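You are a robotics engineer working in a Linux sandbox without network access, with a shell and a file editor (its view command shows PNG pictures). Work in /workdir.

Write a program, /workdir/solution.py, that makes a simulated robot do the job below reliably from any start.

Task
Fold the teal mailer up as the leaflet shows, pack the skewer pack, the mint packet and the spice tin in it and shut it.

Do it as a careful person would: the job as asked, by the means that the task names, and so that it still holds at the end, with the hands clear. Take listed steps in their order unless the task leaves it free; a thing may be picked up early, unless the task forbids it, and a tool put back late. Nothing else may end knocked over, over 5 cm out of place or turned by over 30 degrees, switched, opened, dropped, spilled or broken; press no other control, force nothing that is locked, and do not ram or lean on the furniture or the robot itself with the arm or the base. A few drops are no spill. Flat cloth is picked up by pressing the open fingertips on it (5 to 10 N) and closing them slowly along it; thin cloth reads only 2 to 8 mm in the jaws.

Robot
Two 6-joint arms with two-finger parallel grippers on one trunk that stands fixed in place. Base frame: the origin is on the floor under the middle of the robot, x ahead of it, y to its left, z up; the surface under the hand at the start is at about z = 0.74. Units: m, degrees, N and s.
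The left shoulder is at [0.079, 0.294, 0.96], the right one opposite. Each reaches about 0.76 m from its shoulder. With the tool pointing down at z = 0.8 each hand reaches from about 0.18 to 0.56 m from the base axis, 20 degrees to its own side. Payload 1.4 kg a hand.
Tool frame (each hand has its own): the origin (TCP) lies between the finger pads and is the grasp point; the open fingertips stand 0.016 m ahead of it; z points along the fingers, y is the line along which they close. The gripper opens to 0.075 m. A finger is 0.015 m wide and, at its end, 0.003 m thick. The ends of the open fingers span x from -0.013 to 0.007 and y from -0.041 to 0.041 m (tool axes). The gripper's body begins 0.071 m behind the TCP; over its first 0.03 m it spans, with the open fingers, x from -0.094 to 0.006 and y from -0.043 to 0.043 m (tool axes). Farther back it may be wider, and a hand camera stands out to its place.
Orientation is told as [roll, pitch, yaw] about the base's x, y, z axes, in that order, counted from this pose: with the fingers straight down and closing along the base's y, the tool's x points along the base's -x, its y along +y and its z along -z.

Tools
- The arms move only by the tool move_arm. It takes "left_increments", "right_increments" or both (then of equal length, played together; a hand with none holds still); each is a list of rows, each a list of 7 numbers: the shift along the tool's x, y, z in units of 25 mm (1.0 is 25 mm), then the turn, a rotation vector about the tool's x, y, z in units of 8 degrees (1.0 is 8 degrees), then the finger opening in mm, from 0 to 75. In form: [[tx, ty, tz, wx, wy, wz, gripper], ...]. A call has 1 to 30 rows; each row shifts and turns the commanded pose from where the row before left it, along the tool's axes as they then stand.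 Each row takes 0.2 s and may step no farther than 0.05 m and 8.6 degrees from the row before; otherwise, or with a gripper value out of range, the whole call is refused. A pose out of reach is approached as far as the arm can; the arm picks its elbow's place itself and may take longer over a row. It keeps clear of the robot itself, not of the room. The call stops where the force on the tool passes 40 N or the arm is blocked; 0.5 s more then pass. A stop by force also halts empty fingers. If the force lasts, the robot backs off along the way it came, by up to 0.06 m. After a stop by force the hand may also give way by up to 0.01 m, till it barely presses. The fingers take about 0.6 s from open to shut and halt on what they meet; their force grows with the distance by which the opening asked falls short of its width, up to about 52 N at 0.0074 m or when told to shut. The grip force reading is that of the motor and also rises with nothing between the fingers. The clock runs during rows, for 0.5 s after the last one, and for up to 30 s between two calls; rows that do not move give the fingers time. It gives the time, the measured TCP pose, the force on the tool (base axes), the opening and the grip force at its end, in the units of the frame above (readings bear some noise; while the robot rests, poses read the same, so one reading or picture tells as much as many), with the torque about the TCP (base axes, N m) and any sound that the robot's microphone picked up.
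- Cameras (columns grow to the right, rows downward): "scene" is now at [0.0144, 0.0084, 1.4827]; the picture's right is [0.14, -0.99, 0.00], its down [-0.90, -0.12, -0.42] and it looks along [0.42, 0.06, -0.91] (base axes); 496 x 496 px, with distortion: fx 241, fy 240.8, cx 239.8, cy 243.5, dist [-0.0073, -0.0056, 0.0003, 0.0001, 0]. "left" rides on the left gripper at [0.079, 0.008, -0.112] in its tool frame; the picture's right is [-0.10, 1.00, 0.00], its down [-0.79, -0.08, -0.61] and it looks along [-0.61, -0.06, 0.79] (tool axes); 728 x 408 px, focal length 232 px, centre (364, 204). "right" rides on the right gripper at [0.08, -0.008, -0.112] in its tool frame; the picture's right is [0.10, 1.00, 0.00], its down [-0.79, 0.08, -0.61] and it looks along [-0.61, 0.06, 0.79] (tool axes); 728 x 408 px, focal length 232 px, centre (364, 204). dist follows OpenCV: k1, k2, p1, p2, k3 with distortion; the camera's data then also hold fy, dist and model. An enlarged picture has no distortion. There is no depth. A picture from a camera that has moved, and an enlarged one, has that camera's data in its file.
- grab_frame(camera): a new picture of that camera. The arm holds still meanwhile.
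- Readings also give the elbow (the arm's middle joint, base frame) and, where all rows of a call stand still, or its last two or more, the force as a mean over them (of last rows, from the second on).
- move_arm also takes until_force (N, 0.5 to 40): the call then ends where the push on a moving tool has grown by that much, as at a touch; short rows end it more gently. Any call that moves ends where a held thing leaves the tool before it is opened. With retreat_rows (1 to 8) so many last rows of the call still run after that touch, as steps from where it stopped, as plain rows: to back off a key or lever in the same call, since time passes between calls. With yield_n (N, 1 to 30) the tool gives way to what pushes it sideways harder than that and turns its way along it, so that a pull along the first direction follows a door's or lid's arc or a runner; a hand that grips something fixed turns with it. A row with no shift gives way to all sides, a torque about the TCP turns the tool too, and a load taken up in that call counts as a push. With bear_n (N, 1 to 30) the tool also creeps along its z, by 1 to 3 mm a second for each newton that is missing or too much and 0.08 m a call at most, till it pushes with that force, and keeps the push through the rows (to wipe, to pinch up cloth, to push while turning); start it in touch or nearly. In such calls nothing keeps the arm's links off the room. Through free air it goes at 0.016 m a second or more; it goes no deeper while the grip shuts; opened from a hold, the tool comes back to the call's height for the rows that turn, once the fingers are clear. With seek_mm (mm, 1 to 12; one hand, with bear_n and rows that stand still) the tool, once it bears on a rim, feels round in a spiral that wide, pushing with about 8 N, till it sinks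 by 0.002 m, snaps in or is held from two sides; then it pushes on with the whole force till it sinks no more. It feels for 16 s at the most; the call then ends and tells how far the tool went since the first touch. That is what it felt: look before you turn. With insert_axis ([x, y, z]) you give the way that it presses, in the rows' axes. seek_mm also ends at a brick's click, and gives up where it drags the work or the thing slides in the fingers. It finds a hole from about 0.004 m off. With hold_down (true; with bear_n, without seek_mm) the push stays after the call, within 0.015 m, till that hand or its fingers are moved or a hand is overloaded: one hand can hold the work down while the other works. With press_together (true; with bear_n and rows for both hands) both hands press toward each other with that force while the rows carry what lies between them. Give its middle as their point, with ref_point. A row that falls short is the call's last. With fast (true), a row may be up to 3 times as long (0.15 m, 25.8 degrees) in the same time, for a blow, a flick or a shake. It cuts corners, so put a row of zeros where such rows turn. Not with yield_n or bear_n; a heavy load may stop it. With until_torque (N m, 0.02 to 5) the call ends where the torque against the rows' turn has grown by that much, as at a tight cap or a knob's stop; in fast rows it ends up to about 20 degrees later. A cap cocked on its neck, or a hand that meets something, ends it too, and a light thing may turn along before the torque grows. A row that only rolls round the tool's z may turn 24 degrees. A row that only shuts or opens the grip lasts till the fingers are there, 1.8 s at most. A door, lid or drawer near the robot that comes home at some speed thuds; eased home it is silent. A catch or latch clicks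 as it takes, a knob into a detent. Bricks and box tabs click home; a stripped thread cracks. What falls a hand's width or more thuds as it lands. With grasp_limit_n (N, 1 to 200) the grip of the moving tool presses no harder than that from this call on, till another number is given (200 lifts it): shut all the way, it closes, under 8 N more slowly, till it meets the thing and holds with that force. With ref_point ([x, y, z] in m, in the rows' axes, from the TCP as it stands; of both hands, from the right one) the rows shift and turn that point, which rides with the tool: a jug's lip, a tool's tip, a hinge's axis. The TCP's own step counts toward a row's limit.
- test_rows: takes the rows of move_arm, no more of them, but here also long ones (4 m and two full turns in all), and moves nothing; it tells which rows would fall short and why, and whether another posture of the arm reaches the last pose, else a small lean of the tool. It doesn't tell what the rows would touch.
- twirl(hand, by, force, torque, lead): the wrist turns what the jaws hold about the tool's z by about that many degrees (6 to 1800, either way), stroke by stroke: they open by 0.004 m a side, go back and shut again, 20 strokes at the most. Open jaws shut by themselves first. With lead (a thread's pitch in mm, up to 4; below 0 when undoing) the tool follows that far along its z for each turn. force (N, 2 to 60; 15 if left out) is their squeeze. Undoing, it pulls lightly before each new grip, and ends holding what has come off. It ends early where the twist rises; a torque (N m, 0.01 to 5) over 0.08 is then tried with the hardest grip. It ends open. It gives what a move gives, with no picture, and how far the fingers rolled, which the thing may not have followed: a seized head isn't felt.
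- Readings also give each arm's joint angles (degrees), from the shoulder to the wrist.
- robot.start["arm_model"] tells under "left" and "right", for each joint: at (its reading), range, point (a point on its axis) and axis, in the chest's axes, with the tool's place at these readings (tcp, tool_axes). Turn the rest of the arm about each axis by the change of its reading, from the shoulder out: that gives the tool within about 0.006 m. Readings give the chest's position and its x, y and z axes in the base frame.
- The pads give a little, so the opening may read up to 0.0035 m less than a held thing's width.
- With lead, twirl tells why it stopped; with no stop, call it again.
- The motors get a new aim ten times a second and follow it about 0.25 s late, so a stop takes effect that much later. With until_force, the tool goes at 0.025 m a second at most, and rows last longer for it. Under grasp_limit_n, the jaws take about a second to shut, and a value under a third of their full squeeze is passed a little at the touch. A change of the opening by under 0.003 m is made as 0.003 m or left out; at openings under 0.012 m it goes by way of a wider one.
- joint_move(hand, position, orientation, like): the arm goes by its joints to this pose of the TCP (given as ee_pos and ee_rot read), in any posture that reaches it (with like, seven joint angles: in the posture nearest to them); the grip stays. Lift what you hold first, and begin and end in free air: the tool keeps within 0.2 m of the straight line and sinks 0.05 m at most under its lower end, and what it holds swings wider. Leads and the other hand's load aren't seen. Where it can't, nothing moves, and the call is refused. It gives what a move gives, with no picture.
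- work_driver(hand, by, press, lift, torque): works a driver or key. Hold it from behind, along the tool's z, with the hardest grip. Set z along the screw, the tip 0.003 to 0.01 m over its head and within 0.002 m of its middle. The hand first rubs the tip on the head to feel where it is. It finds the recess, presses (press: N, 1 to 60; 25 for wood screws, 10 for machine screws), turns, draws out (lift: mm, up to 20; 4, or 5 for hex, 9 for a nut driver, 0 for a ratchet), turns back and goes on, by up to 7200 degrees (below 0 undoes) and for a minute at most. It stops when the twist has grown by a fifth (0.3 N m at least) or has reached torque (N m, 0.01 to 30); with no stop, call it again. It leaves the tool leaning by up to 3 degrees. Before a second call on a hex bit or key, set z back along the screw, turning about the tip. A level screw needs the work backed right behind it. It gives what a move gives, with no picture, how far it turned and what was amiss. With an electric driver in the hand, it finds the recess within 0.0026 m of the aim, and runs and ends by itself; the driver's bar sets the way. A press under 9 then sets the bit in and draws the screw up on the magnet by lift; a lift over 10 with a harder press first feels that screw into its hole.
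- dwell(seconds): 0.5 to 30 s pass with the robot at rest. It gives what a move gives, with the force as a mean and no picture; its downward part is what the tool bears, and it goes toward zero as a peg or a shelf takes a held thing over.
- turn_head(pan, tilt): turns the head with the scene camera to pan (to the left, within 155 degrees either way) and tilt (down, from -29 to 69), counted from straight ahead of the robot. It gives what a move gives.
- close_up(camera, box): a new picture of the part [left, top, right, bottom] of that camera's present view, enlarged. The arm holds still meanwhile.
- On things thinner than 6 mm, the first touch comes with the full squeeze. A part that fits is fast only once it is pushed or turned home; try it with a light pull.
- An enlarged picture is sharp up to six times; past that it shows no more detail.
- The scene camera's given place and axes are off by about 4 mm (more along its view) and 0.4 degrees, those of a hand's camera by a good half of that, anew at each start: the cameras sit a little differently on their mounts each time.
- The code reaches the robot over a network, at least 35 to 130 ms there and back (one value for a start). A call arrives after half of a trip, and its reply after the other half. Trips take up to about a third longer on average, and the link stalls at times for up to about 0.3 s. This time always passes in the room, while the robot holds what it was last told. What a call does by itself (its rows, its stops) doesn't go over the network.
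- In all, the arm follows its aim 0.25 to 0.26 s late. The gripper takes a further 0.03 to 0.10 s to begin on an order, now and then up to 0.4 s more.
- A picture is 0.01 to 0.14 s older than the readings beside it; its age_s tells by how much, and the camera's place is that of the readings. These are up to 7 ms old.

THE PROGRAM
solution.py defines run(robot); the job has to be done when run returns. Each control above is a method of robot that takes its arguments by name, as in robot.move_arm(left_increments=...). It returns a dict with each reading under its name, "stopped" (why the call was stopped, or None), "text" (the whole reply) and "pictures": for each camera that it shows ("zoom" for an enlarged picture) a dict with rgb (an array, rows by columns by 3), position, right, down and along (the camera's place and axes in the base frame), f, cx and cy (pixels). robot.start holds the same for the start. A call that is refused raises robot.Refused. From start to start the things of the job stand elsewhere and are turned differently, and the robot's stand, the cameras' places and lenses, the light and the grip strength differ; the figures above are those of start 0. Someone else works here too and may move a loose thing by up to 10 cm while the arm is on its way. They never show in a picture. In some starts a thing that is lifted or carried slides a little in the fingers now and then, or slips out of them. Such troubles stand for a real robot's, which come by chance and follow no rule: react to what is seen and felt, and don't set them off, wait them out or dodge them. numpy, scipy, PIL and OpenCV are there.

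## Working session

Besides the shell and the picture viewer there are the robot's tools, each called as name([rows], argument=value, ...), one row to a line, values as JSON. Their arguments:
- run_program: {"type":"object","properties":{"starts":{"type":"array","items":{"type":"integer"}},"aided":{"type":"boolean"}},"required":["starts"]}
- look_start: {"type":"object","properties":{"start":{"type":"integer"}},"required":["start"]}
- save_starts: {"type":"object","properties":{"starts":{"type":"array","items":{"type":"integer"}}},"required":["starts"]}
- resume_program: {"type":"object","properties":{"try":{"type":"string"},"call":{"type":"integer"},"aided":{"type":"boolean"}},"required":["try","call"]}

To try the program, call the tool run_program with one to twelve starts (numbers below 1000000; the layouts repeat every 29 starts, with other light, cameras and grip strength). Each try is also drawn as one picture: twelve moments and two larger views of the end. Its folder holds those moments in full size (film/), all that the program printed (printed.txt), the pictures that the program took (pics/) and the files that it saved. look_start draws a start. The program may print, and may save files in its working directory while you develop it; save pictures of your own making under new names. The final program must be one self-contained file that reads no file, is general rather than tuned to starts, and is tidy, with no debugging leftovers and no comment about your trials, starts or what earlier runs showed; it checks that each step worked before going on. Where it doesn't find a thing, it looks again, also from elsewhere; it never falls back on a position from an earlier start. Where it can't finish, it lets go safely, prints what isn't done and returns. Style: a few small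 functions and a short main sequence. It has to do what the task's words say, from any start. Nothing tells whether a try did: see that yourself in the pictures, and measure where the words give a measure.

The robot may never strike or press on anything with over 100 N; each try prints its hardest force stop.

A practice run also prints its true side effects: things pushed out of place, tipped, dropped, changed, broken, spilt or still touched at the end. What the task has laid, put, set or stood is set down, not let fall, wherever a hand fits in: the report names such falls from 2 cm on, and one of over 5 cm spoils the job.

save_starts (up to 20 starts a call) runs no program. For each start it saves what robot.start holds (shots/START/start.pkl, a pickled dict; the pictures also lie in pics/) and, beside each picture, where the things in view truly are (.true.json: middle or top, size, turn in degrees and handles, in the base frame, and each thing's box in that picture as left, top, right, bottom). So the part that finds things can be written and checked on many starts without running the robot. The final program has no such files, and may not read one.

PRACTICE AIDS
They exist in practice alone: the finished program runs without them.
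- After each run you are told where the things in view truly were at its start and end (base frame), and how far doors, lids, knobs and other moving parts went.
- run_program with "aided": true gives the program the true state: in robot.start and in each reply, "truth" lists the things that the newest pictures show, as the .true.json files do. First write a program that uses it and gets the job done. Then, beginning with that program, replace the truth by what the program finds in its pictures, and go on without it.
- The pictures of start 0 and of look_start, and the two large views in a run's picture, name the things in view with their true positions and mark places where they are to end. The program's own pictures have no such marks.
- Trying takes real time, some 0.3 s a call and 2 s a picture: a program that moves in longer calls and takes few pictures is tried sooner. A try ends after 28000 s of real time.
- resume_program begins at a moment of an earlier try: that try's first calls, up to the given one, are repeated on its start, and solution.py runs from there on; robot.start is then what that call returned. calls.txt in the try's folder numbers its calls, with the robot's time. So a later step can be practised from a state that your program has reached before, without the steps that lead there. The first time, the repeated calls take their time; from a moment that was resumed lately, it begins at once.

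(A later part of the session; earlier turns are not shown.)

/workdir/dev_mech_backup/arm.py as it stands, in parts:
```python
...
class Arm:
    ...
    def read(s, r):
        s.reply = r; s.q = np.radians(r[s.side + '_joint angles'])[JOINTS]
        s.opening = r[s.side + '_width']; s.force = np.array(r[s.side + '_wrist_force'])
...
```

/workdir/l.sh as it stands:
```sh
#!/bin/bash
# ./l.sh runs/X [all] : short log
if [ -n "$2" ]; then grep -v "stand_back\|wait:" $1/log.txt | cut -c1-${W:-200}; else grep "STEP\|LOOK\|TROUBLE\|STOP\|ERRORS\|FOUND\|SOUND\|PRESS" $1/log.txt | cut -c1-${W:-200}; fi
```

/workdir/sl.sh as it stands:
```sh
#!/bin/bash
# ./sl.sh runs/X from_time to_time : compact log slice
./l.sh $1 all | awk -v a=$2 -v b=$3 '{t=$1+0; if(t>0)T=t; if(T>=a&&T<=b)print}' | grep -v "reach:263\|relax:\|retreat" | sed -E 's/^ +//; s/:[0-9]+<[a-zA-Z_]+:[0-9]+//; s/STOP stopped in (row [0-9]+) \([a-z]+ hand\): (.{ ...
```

```bash
cd /workdir && W=170 ./sl.sh runs/100_start32 600 772 | head -90
```

```text
600 follow L p-2,213,43 e-2,-4,-2 w40 F-9,-1,1 | lO=5 lT=28 lI=6
601 raise_side_edge L p0,255,43 e0,-1,-1 w40 F7,0,-3 | lO=0 lT=22 lI=3
604 roll_side L p13,257,36 e-5,-3,-6 w0 F0,0,4 |
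605 reach L p14,255,12 e-5,-4,-5 w0 F-4,-2,5 |
605 reach L p21,261,17 e3,1,0 w0 F-1,-2,-6 |
606 reach L p19,260,17 e1,1,0 w0 F4,-1,-6 |
608 roll_side L p19,221,17 e1,2,0 w0 F0,3,4 | lO=3 lT=28 lI=5
610 follow L p21,204,61 e2,3,-2 w13 F3,3,-6 | lO=20 lT=33 lI=7
612 follow L p23,173,80 e3,2,1 w50 F1,3,5 | lO=44 lT=37
614 follow L p21,129,84 e1,1,2 w75 F-6,3,6 | lO=70
616 follow L p22,86,76 e2,2,4 w75 F-5,4,6 | lO=91 lT=40 lI=10
618 follow L p27,80,67 e7,0,9 w62 F1,2,-4 | lFE=100 lBE=97 lT=67 lI=13
620 follow L p25,83,48 e6,-4,6 w43 F-5,5,6 | lFE=96 lBE=95 lT=76 lI=54
622 follow L p11,89,31 e-8,-2,-9 w37 F-4,5,3 | lFE=90 lBE=89 lO=89 lI=77
624 follow L p11,95,33 e-7,-1,-5 w32 F-5,7,0 | lI=89
626 follow L p13,99,33 e-5,0,-1 w25 F-2,-3,6 | lFE=92 lBE=92 lT=73 lI=99
628 follow L p14,102,35 e-5,-1,1 w17 F-1,0,1 | lFE=90 lBE=90 lT=67 lI=112  STOP the held thing left th
632 follow L p15,103,34 e-4,-1,1 w17 F-1,-1,4 |
634 press_home L p17,101,14 e-1,-2,-3 w16 F-1,0,16 | lT=69
636 ease L p20,101,16 e2,-2,-2 w17 F-1,-1,4 | lI=110
638 squeeze_side L p19,99,19 e1,-2,-2 w9 F4,-3,0 | lT=64 lI=115
640 press_home L p11,100,9 e-7,-3,-9 w16 F1,4,18 | lT=76 lI=105
642 ease R p8,-34,8 e1,1,3 w0 F-4,-5,7 | back=84
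642 unpin R p8,-34,8 e17,37,-89 w0 F0,0,3 q32,37,114,-4,70,-50 sent28,18,117,13,67,-55 |
TROUBLE the arm stopped: right hand out of reach, approached as far as the arm can unpin
648 in_place L p19,102,19 e1,-1,1 w61 F4,-2,-4 |
650 in_place L p-3,98,47 e0,0,2 w75 F0,0,0 |
652 ease L p-25,91,76 e0,-2,4 w75 F6,-4,-2 |
654 ease L p-27,95,126 e-2,2,4 w75 F0,2,-3 |
656 ease L p-27,95,175 e-2,2,3 w75 F1,1,-3 | lT=76
660 in_place R p12,-33,11 e4,1,2 w14 F-1,-1,1 |
662 in_place R p-4,-50,35 e-4,2,-2 w56 F4,4,-4 |
664 ease R p-10,-68,65 e-2,2,-2 w56 F5,4,-2 |
666 ease R p-8,-67,118 e0,3,2 w56 F-1,0,-3 |
668 ease R p-8,-67,168 e0,3,2 w56 F1,1,-3 |
676 LOOK check_side_wall:1450 [428.2  -3.6   0.7] d-7,-1,0 front=83 back=84 lFE=90 lBE=90 lW=12 lO=89 lT=89(76) lI=91(104) rFE=93 rBE=93 | 
TROUBLE the tabs of a side wall have not clicked home check_side_wall:1452
684 in_place L p-274,531,223 e-2,-4,3 w75 F4,5,3 |
686 in_place L p-274,530,253 e-2,-6,-2 w75 F-1,-7,-5 |
689 in_place R p-278,-515,223 e2,0,-1 w75 F2,-5,1 |
691 in_place R p-277,-516,259 e2,1,-1 w75 F0,0,-4 |
696 stand_by L p-50,215,136 e-10,0,-4 w0 F-7,-1,-1 R p-46,-215,134 e-6,0,-6 w0 F-7,1,-1 |
700 over_wall R p-11,-108,134 e-1,2,-1 w0 F1,-1,3 |
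701 pin R p-15,-75,92 e-5,-4,-5 w0 F1,0,2 |
703 reach R p1,-35,15 e-6,-1,-4 w0 F-5,-4,2 |
703 reach R p9,-33,19 e2,1,0 w0 F-7,-5,3 |
704 reach R p11,-31,21 e4,3,2 w0 F-6,-3,2 |
705 reach R p3,-36,16 e-4,-2,-3 w0 F1,1,2 |
706 reach R p5,-35,18 e-2,-1,-1 w0 F-6,-3,2 |
708 press R p4,-35,3 e-3,-1,-2 w0 F-3,-1,20 |
708 LOOK look_again [427.4  -3.5   0.7] d-8,-1,0 front=83 back=84 lFE=94(90) lBE=90 lW=12 lO=89 lT=89(76) lI=91(104) rFE=93 rBE=93 | 
710 roll_side L p11,171,68 e-9,2,-12 w74 F1,2,3 |
711 reach L p14,170,49 e-6,1,-6 w74 F-3,3,2 |
712 reach L p26,169,60 e6,0,5 w74 F0,2,-6 |
713 reach L p21,169,56 e1,-1,1 w74 F2,1,2 |
715 roll_side L p18,86,78 e-2,2,-2 w74 F0,2,-6 |
717 follow L p19,80,58 e-1,0,0 w63 F0,1,-6 | lT=73 lI=106
719 follow L p4,90,31 e-15,4,-11 w42 F-4,5,2 | lI=108
720 follow L p-3,102,23 e-22,10,-18 w39 F-6,6,2 q36,33,115,7,114,28 sent37,34,114,8,115,27 |
722 follow L p16,97,41 e-3,1,2 w33 F-6,7,1 |
725 follow L p20,100,39 e1,1,4 w24 F-1,-1,3 | lT=71
727 follow L p21,102,38 e3,-2,5 w18 F4,-6,-1 | lT=68 lI=111
729 press_home L p13,102,12 e-5,-1,-6 w18 F-1,0,15 | lT=74 lI=106
730 ease L p16,103,14 e-2,0,-3 w18 F1,-3,3 |
732 squeeze_side L p17,100,17 e-1,-1,-3 w9 F6,-4,0 | lT=68 lI=112
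735 press_home L p9,101,9 e-9,-3,-9 w16 F1,4,16 | lT=77 lI=103
736 ease R p10,-33,7 e2,1,2 w0 F-4,-2,7 |
738 unpin R p0,-63,105 e9,7,8 w0 F6,4,0 |
738 over_wall R p-7,-103,139 e3,7,4 w0 F-1,1,-2 |
740 draw_walls_upright R p-32,-150,107 e-2,0,-3 w0 F0,0,3 |
742 draw_walls_upright R p-46,-80,90 e-8,0,-4 w0 F1,-2,4 |
742 reach R p-41,-79,79 e-3,0,-2 w0 F1,-1,4 |
743 reach R p-37,-79,82 e2,1,1 w0 F5,1,-3 |
744 reach R p-37,-79,82 e1,0,1 w0 F6,2,-5 |
746 press R p-38,-81,70 e1,-1,0 w0 F-1,-1,8 | lT=79
747 follow R p-34,-77,68 e-4,4,2 w0 F-8,0,9 | front=86 lI=101 rFE=102
748 ease R p-34,-76,68 e-4,5,2 w0 F-6,-1,4 | rFE=97
749 lift R p-30,-75,103 e0,6,6 w0 F-2,1,-2 | rFE=94
751 draw_walls_upright R p58,-84,94 e2,-1,2 w0 F-4,-4,4 |
751 reach R p56,-84,80 e0,-1,1 w0 F1,-2,3 |
752 reach R p57,-83,80 e1,0,1 w0 F-5,-3,3 |
754 press R p55,-80,68 e-2,2,1 w0 F0,-1,8 |  SOUND click, click
755 follow R p55,-79,69 e5,-1,5 w0 F6,-1,2 |
756 ease R p54,-77,70 e4,1,6 w0 F2,0,-3 |
757 lift R p54,-77,99 e4,1,4 w0 F0,-2,-3 |
758 draw_walls_upright R p10,-172,131 e10,-2,1 w0 F0,1,-5 |
760 press_home L p12,99,13 e-6,0,-2 w14 F-1,0,2 | front=88 back=88 x=430 y=-2 yaw=-1  STOP the held thing left th
764 press_home L p10,98,12 e-8,-1,-4 w18 F7,-5,10 | base=3
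765 ease L p13,98,15 e-5,-1,-1 w18 F3,-4,-4 | base=0
766 in_place L p14,97,16 e-4,-2,0 w36 F2,-4,-3 |
```

```bash
cd /workdir && W=170 ./sl.sh runs/100_start43 805 935 | head -70; echo; W=190 ./sl.sh runs/100_start43 1216 1337 | grep -a -E "LOOK|TROUBLE|insist|rW" | head -40
```

```text
805 stand_by L p-45,216,138 e-5,1,-2 w0 F-6,-3,0 R p-37,-217,142 e3,-2,2 w0 F8,-1,0 |
805 LOOK check_side_wall:1450 [434.2   0.2   0. ] d-11,-5,0 front=90 back=87 lFE=90 lBE=90 lW=10 lO=88 lT=89(81) lI=90(98) rFE=88 rBE=94 | 
805 STEP 10 lock the right wall
811 stand_by L p-46,216,137 e-6,1,-3 w0 F-7,-2,0 R p-39,-215,139 e1,0,-1 w0 F-6,1,1 |
815 over_wall L p-15,110,133 e-5,0,-2 w0 F-2,2,2 |
816 pin L p-13,75,96 e-3,4,-2 w0 F1,0,2 |
817 reach L p0,38,16 e-7,4,-3 w0 F-6,4,2 |
818 reach L p11,32,22 e4,-2,3 w0 F-7,5,3 |
819 reach L p11,32,20 e4,-2,1 w0 F-6,4,3 |
820 reach L p7,34,18 e0,0,-1 w0 F7,-4,-5 |
822 press L p2,38,2 e-5,4,-3 w0 F-1,1,19 |
822 LOOK look_again [434.2  -0.    0. ] d-11,-5,0 front=90(88) back=87 lFE=90 lBE=90 lW=10 lO=88 lT=89(81) lI=90(98) rFE=88 rBE=95 | 
824 raise_side_edge R p2,-237,92 e2,5,-1 w40 F-9,-1,-2 |
826 reach R p-1,-239,21 e-1,1,2 w40 F0,0,2 |
827 reach R p2,-239,18 e2,0,-1 w40 F-10,-2,2 |
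827 reach R p-3,-240,18 e-3,-1,-1 w40 F-8,-1,1 |
828 reach R p0,-239,18 e0,0,-1 w40 F-8,-2,3 |
830 press R p1,-239,2 e1,0,-3 w40 F0,-1,7 |
832 raise_side_edge R p2,-237,2 e2,-8,0 w40 F-8,-5,8 |
832 raise_side_edge L p1,36,2 e-6,2,-3 w0 F1,2,20 R p2,-226,2 e2,3,0 w40 F-5,-9,5 |
834 follow R p3,-226,20 e3,2,4 w40 F10,-4,-3 | rO=3 rT=4 rI=4
835 follow R p3,-222,34 e3,2,2 w40 F10,-5,-1 | rT=10 rI=10
837 follow R p3,-215,47 e3,-1,-1 w40 F10,-6,-1 | rT=16 rI=15
838 follow R p2,-198,61 e2,5,0 w40 F10,-3,-1 | rO=0 rT=39
839 follow R p2,-181,72 e2,7,1 w40 F9,-2,0 | rT=54
840 follow R p2,-178,74 e2,6,1 w40 F9,-2,-1 | rT=56
844 raise_side_edge L p0,38,1 e-7,4,-4 w0 F0,1,21 |
845 follow R p1,-214,45 e1,2,-1 w40 F-8,-1,0 | rO=2 rT=33 rI=5
846 raise_side_edge R p1,-258,47 e1,-2,2 w40 F9,0,-3 | rT=29
848 roll_side R p12,-259,33 e-6,1,-8 w0 F1,1,5 |
849 reach R p13,-257,13 e-4,2,-3 w0 F-5,2,4 |
850 reach R p23,-259,19 e5,0,3 w0 F0,2,-6 |
851 reach R p21,-259,16 e3,0,0 w0 F0,2,4 |
852 reach R p17,-260,14 e-1,0,-2 w0 F4,1,-7 |
852 reach R p16,-259,16 e-2,0,0 w0 F6,0,-6 |
854 roll_side R p17,-222,17 e-1,-3,1 w0 F2,-2,4 | rT=31
856 follow R p18,-206,60 e0,-5,-1 w9 F6,-2,-6 | rO=14 rT=42 rI=7
858 follow R p17,-175,77 e0,-4,-1 w49 F2,-3,4 | rO=31 rT=55 rI=12
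860 follow R p24,-147,81 e7,-19,0 w74 F-9,-10,8 | rO=33 rT=41 rI=4 x=446
TROUBLE the side flap jams roll_side
862 in_place R p26,-146,81 e9,-19,1 w74 F-8,-10,8 |
864 in_place R p1,-158,95 e5,-7,1 w74 F5,1,-7 |
866 ease R p-23,-181,111 e3,-5,3 w74 F6,2,-6 |
868 ease R p-22,-180,169 e4,-4,11 w74 F-1,1,-4 |
872 in_place L p9,34,8 e2,-1,3 w14 F0,2,2 |
874 in_place L p-2,49,41 e-1,-3,7 w56 F5,-4,-3 |
876 ease L p-9,69,69 e0,-2,6 w56 F5,-3,-2 |
878 ease L p-8,68,123 e1,-2,10 w56 F1,0,-3 |
880 ease L p-9,69,170 e0,-2,8 w56 F-1,0,-2 |
887 LOOK check_side_wall:1450 [433.3  -0.1   0.9] d-12,-4,0 front=89 back=87 lFE=90 lBE=90 lW=11 lO=89 lT=89(81) lI=90(98) rFE=87 rBE=94 rO=15(24) rT=23(36) rI=6 | 
TROUBLE a side wall does not stand check_side_wall:1451
896 in_place L p-279,528,222 e0,-3,2 w75 F1,0,0 |
898 in_place L p-279,528,252 e0,-3,-3 w75 F-2,-6,-4 |
901 in_place R p-292,-533,220 e1,-1,0 w74 F-1,7,-3 |
903 in_place R p-292,-534,255 e2,-2,0 w74 F-1,7,-4 |
908 stand_by L p-43,215,138 e-2,0,-2 w0 F-6,-1,0 R p-43,-217,139 e-3,-2,-1 w0 F-7,2,-1 | rO=12 rT=30
912 over_wall L p-14,108,133 e-4,-2,-2 w0 F-1,1,4 |
913 pin L p-17,78,90 e-8,7,-8 w0 F1,1,4 |
914 reach L p1,38,16 e-6,4,-3 w0 F-5,4,3 |
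915 reach L p10,32,21 e3,-2,2 w0 F-6,3,3 |
916 reach L p3,36,16 e-4,2,-3 w0 F-1,2,3 |
917 reach L p6,34,17 e-1,0,-2 w0 F-6,4,2 |
919 press L p5,34,3 e-2,0,-2 w0 F2,1,19 |
919 LOOK look_again [433.1  -0.3   0.8] d-12,-4,0 front=89 back=87 lFE=90 lBE=90 lW=11 lO=89 lT=89(81) lI=90(98) rFE=87 rBE=94 rO=15(12) rT=23(30
922 roll_side R p9,-259,35 e-9,0,-7 w0 F1,0,2 |
922 reach R p16,-260,16 e-2,-1,-1 w0 F-4,2,3 |
923 reach R p21,-260,18 e3,-1,1 w0 F0,0,4 |
924 reach R p17,-258,16 e-1,1,-1 w0 F2,-1,3 |
925 reach R p16,-260,16 e-2,-1,-1 w0 F-5,2,4 |
925 reach R p18,-258,17 e-1,1,0 w0 F-3,1,4 |

1216 LOOK wing_angle [434.5   2.8   4. ] d-12,-4,0 front=91 back=89 lid=-2 tuck=64 lFE=90 lBE=90 lW=87 lO=89 lT=89(81) lI=90(99) rFE=90 rBE=90 rO=88 rT=89 rI=93(89) | 
1234 LOOK fold_wing:1617 [434.6   2.1   4. ] d-12,-5,0 front=91 back=89 lid=-1 tuck=63 lFE=90 lBE=90 lW=86 lO=89 lT=89(81) lI=90(99) rFE=90 rBE=90 rO=89 rT=88 rI=93(89) | 
1240 follow R p72,-132,129 e-1,2,1 w0 F14,-1,-2 | rW=7
1242 follow R p43,-128,133 e1,-1,4 w0 F12,-4,-2 | lid=-5 rW=18 x=433 y=3 yaw=1 skx=434 sky=5 skw=-98 mix=433 miy=0 miw=-79 spx=429 spy=4 spw=-80
1243 follow R p43,-107,137 e19,-10,6 w0 F12,-6,-3 | lid=-7 tuck=66 rW=26 x=425 skx=426 mix=425 spx=420
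1245 follow R p57,-91,136 e25,-24,6 w0 F10,-7,-4 q12,31,118,-20,58,78 sent15,29,119,-21,55,81 | lid=-10 tuck=74 rW=49 x=418 y=11 yaw=4 base=4 skx=420 sky=13 skz=755 skw=
1246 follow R p66,-85,134 e25,-27,5 w0 F9,-8,-2 q14,31,123,-30,66,88 sent18,30,124,-33,63,90 | lid=-8 rW=58 base=7 skz=758 skt=7 miz=774 mit=7 spz=791 spt=7
1247 insist R p66,-82,134 e25,-24,5 w0 F10,-11,-2 q15,31,124,-32,68,90 sent20,30,125,-32,60,90 | lid=-10 tuck=76 x=415 y=14 skx=417 sky=16 miy=11 spy=14 spw=-75
1248 insist R p63,-77,133 e23,-19,4 w0 F11,-12,-3 q16,31,124,-32,68,90 sent22,30,125,-31,58,90 | lid=-12 tuck=79 x=409 y=17 yaw=6 skx=411 sky=19 skz=760 mix=412 miy=15 m
1249 insist R p62,-75,133 e22,-17,3 w0 F14,-14,-2 q16,31,124,-32,68,90 sent23,30,125,-29,58,88 | rW=60 skw=-93
1258 follow R p35,-129,128 e2,-1,-1 w0 F-9,1,2 | lid=-9 tuck=76 rW=33 x=397 y=5 yaw=2 skx=399 sky=7 skw=-97 mix=401 miy=2 miw=-78 spx=399 spy=6 spw=-79
1259 LOOK wing_angle [388.   -0.5   2.3] d-9,-6,0 base=8 front=91 back=89 lid=-9 tuck=75 lFE=90 lBE=90 lW=85 lO=88 lT=90(81) lI=91(99) rFE=90 rBE=90 rW=32 rO=89 rT=88(90)
1266 LOOK wing_angle [415.    0.5   2.5] d-15,-5,1 front=91 back=91 lid=-6 tuck=69 lFE=90 lBE=90 lW=86 lO=89 lT=90(81) lI=90(99) rFE=90 rBE=90 rW=31 rO=89 rT=89 rI=93(89
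TROUBLE a wing has not stayed in check_wing:1629
1303 LOOK fold_wing:1617 [417.7   0.6   2.4] d-12,-4,0 front=91 back=90 lid=-5 tuck=67 lFE=90 lBE=90 lW=86 lO=89 lT=90(81) lI=91(99) rFE=90 rBE=90 rW=31 rO=89 rT=89 rI=93(89) | 
1314 follow R p35,-123,133 e-10,4,2 w0 F9,-3,-4 | rW=55
1316 follow R p19,-90,136 e-8,7,3 w0 F8,-3,-4 | rW=97
1318 follow R p35,-64,137 e0,3,6 w0 F7,-1,-3 | rW=133
1319 follow R p45,-57,132 e1,1,1 w0 F1,-2,6 | rW=150
1320 insist R p47,-58,132 e3,0,1 w0 F1,-1,4 | rW=152
1321 insist R p45,-58,129 e1,0,-2 w0 F2,0,2 | rW=149
1322 insist R p44,-57,128 e0,0,-2 w0 F-1,-1,3 |
1330 follow R p35,-129,128 e0,-1,-4 w0 F-7,2,1 | rW=86
1332 LOOK wing_angle [417.5   0.2   2.5] d-12,-5,1 front=91 back=89 lid=-4 tuck=67 lFE=90 lBE=90 lW=86 lO=89 lT=90(81) lI=91(99) rFE=90 rBE=90 rW=86 rO=89 rT=89 rI=93(89)
1337 LOOK wing_angle [417.8   0.7   2.5] d-12,-4,0 front=91 back=89 lid=-4 tuck=67 lFE=90 lBE=90 lW=86 lO=89 lT=89(81) lI=90(99) rFE=90 rBE=91 rW=85 rO=88 rT=89 rI=93(89
```

```bash
cd /workdir && for s in 20 55 33; do t0=$(grep -a "STEP 11 " runs/100_start$s/log.txt | cut -d' ' -f1); t1=$(grep -a "STEP 12 " runs/100_start$s/log.txt | cut -d' ' -f1); echo == $s $t0 $t1; W=150 ./sl.sh runs/100_start$s $t0 $t1 | grep -a -E "sk[xyzw]=|TROUBLE|FOUND" | grep -v LOOK | head -24; done
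```

```text
== 20 942 1042
968 in_place R p-78,-379,6 e4,-1,1 w35 F-6,1,2 | sky=-374
972 fetch R p-15,-227,42 e0,-2,0 w35 F-7,-2,0 | skx=428 sky=-229 skz=785 skw=-100
976 fetch R p0,0,102 e0,0,1 w35 F-8,-7,0 | skx=439 sky=-1 skz=843 skw=-98 skt=9
978 reach R p3,3,23 e3,0,5 w35 F1,-1,3 | skx=442 skz=763
979 reach R p1,3,18 e1,0,0 w35 F0,-2,3 | sky=1 skz=758
980 set_down R p-1,3,12 e-1,-1,5 w35 F-2,-3,7 | skx=440 skz=753
982 in_place R p0,3,9 e0,-1,2 w45 F0,-2,5 | skz=751 skt=0
985 set_down R p-15,-228,121 e0,2,0 w45 F7,2,0 | x=439 skx=438 sky=-1
TROUBLE the skewer pack does not lie in the middle check_packed:1556
1016 reach R p4,-2,17 e6,6,8 w62 F1,0,4 | x=435 skx=434
1017 reach R p1,-4,10 e3,3,1 w62 F-4,-3,6 | x=432 y=5 yaw=-1 skx=430 skw=-100
1021 reach R p-1,-8,11 e1,-1,2 w62 F9,6,-2 | x=430 sky=-3
1026 reach R p-9,-8,8 e-9,-12,-10 w36 F-7,-8,1 q39,48,87,28,81,-41 sent39,50,86,29,81,-40 | skx=433 sky=-1
1026 reach R p-4,0,14 e-4,-4,-4 w36 F-2,-3,-3 | skx=437 sky=7 skz=756
1027 reach R p0,5,16 e0,1,-2 w36 F0,-1,-3 | skx=441 sky=11 skz=758 skt=3
1028 reach R p-3,2,15 e-3,-1,-3 w36 F8,6,-3 | skx=439 sky=9 skw=-98
1029 reach R p-4,1,14 e-4,-2,-4 w36 F8,5,-3 | skx=437 skz=756
1030 reach R p0,5,20 e0,1,2 w36 F0,-1,-4 | skx=441 sky=11 skz=761
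1032 set_down R p-4,2,8 e-4,-1,1 w36 F0,-1,7 | skx=438 sky=9 skz=752
== 55 732 835
756 in_place R p47,-361,11 e8,-1,6 w35 F0,-1,1 | sky=-367
759 fetch R p-12,-227,43 e3,-2,1 w35 F2,0,-5 | skx=425 sky=-244 skz=782 skw=-99
763 fetch R p1,0,96 e1,0,-5 w35 F-8,-7,0 | skx=432 sky=-17 skz=834 skw=-97 skt=9
765 reach R p1,3,17 e1,-1,-1 w35 F2,-2,4 | skz=755
768 set_down R p0,3,15 e0,0,8 w35 F-2,-3,9 | skz=753
770 in_place R p1,3,17 e1,-1,10 w45 F0,0,0 | skz=751 skt=0
TROUBLE the skewer pack does not lie in the middle check_packed:1556
808 reach R p7,-5,15 e5,5,6 w62 F2,-1,8 | lid=-1 x=430 skx=429 skw=-99
813 reach R p5,-8,12 e3,2,3 w62 F2,2,7 | back=90 x=428 skx=427
818 reach R p-3,-5,10 e-3,-8,-8 w36 F-7,-7,2 | skw=-97
819 reach R p-9,-4,11 e-9,-8,-7 w36 F7,5,-3 q40,44,95,22,82,-44 sent40,42,95,22,82,-43 | skx=422
820 reach R p-2,0,16 e-2,-4,-2 w36 F-1,-1,-4 | x=428 skx=427 sky=-11 skz=756 skt=2
821 reach R p-2,4,17 e-2,0,-1 w36 F-7,-7,1 | sky=-9 skz=758
822 reach R p2,7,20 e2,3,2 w36 F-7,-6,1 | skx=432 sky=-5 skz=761
823 reach R p-1,5,19 e-1,2,1 w36 F2,1,2 | skx=430
824 set_down R p-4,1,10 e-4,-3,3 w36 F1,1,8 | skx=426 sky=-10 skz=751
== 33 830 932
855 in_place R p-5,-405,6 e3,-2,1 w35 F-4,1,2 | sky=-405
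860 fetch R p-18,-227,42 e-3,-2,0 w35 F-8,-1,1 | skx=420 sky=-240 skz=785 skw=-100
864 fetch R p0,-1,101 e0,-1,0 w35 F-7,-6,-1 | skx=433 sky=-14 skz=841 skw=-98 skt=9
866 reach R p0,0,19 e0,-3,1 w35 F2,-1,2 | skz=759
867 reach R p0,4,19 e0,0,1 w35 F-6,-6,2 | sky=-11
868 set_down R p-2,3,12 e-2,0,5 w35 F-2,-3,9 | skz=753
870 in_place R p-1,4,10 e-1,1,3 w45 F0,-2,6 | skx=431 skz=751 skt=0
TROUBLE the skewer pack does not lie in the middle check_packed:1556
902 reach R p-4,-4,32 e-2,3,1 w62 F1,1,4 | x=431 skx=429
906 reach R p4,-5,14 e5,2,5 w62 F1,-1,10 | x=427 skx=425
907 reach R p1,-6,11 e2,0,2 w62 F1,2,7 | y=-5 skx=423 sky=-13 skw=-100
913 in_place R p-6,-7,8 e-5,0,-1 w36 F0,1,9 | x=429 skx=425
916 reach R p-4,2,16 e-4,-1,-2 w36 F1,-1,-6 | skx=427 sky=-7 skz=755 skw=-98
917 reach R p1,7,19 e1,3,1 w36 F1,2,-5 | skx=432 sky=-2 skz=759 skt=2
918 reach R p4,6,22 e4,2,4 w36 F3,3,-5 | skz=761
919 reach R p-3,2,16 e-3,-2,-2 w36 F-1,0,3 | skx=428 sky=-5 skz=758
920 reach R p0,4,17 e0,1,-1 w36 F-8,-6,2 | skx=431 sky=-3
921 set_down R p-3,1,10 e-3,-2,3 w36 F-1,-1,6 | skx=428 sky=-6 skz=752
```

```bash
cd /workdir && cat src/*.py > /tmp/clean.py && python3 -m pyflakes /tmp/clean.py 2>&1 | head; python3 - <<'E'
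import ast,re,collections
src=open('/tmp/clean.py').read(); t=ast.parse(src)
names=collections.Counter(re.findall(r'[A-Za-z_]\w*',src))
for n in ast.walk(t):
    if isinstance(n,(ast.FunctionDef,ast.ClassDef)) and names[n.name]<2: print('unused',n.name)
    if isinstance(n,ast.FunctionDef):
        used={x.id for x in ast.walk(n) if isinstance(x,ast.Name) and isinstance(x.ctx,ast.Load)}
        for x in ast.walk(n):
            if isinstance(x,ast.Name) and isinstance(x.ctx,ast.Store) and x.id not in used and x.id!='_': print('unused local',n.name,x.id)
        for a in n.args.args:
            if a.arg not in used and a.arg!='self': print('unused arg',n.name,a.arg)
        if n.end_lineno-n.lineno>30: print('long',n.name,n.end_lineno-n.lineno)
L=src.split('\n'); print(collections.Counter(min(len(l)//10*10,150) for l in L if len(l)>110))
print(sum(isinstance(n,ast.FunctionDef) for n in ast.walk(t)))
E
awk 'length>120{print FILENAME":"FNR": "length}' src/*.py | wc -l; ls; python3 -c "import black" ; python3 -c "import yapf"; python3 -c "import autopep8"
```

```text
python3.13: No module named pyflakes
long fold_back_wall 35
Counter({110: 71, 120: 32, 130: 15, 140: 1})
216
45
__pycache__
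b.sh
c.sh
dev
dev_mech_backup
l.sh
m.sh
mk.sh
mont.py
pics
runs
shots
sl.sh
solution.py
src
src_090
src_100
start0
v.sh
x.shTraceback (most recent call last):
  File "<string>", line 1, in <module>
    import black
ModuleNotFoundError: No module named 'black'
Traceback (most recent call last):
  File "<string>", line 1, in <module>
    import yapf
ModuleNotFoundError: No module named 'yapf'
Traceback (most recent call last):
  File "<string>", line 1, in <module>
    import autopep8
ModuleNotFoundError: No module named 'autopep8'
```

```bash
cd /workdir && awk 'length>120{print FILENAME":"FNR}' src/*.py | tr '\n' ' '; cat dev/ed.py m.sh; grep -a -h -o "hardest[^.]*\." runs/100*/*.txt | head; ls runs/100_start20 | grep -v look_ | head -40
```

```text
src/1_geometry.py:122 src/2_arms.py:129 src/2_arms.py:131 src/2_arms.py:150 src/2_arms.py:235 src/3_mailer.py:44 src/3_mailer.py:87 src/4_vision.py:37 src/4_vision.py:92 src/4_vision.py:94 src/4_vision.py:158 src/4_vision.py:192 src/4_vision.py:207 src/4_vision.py:214 src/4_vision.py:225 src/4_vision.py:230 src/4_vision.py:234 src/5_job.py:37 src/5_job.py:43 src/5_job.py:59 src/5_job.py:113 src/6_prepare.py:60 src/6_prepare.py:137 src/6_prepare.py:187 src/7_fold.py:88 src/7_fold.py:115 src/7_fold.py:144 src/7_fold.py:149 src/7_fold.py:153 src/7_fold.py:162 src/7_fold.py:202 src/7_fold.py:203 src/7_fold.py:232 src/7_fold.py:259 src/7_fold.py:346 src/7_fold.py:347 src/8_pack.py:71 src/8_pack.py:103 src/8_pack.py:148 src/8_pack.py:151 src/8_pack.py:183 src/8_pack.py:187 src/8_pack.py:210 src/8_pack.py:233 src/9_run.py:6 def sub(f, a, b):
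    s=open(f).read(); assert s.count(a)==1, (f, a, s.count(a)); open(f,'w').write(s.replace(a,b))
def between(f, a, b, new):
    s=open(f).read(); i=s.index(a); j=s.index(b,i) if b else len(s); open(f,'w').write(s[:i]+new+s[j:])
G,A,M,V,J,P,F,K,R=['/workdir/src/'+n+'.py' for n in '1_geometry 2_arms 3_mailer 4_vision 5_job 6_prepare 7_fold 8_pack 9_run'.split()]
#!/bin/bash
# [PLACE='[420,0,0]'] [ONLY=1] ./m.sh [start] : dry run of src on the mock
cd /workdir; cat src/*.py > /tmp/mock_solution.py; python3 dev/mock2.py "$@" 2>&1 | tail -${T:-40} | cut -c1-200
calls.txt
ck_1.pkl
ck_10.pkl
ck_11.pkl
ck_12.pkl
ck_13.pkl
ck_14.pkl
ck_15.pkl
ck_16.pkl
ck_17.pkl
ck_2.pkl
ck_3.pkl
ck_4.pkl
ck_5.pkl
ck_6.pkl
ck_7.pkl
ck_8.pkl
ck_9.pkl
film
film.png
log.txt
pics
printed.txt
solution.py
```

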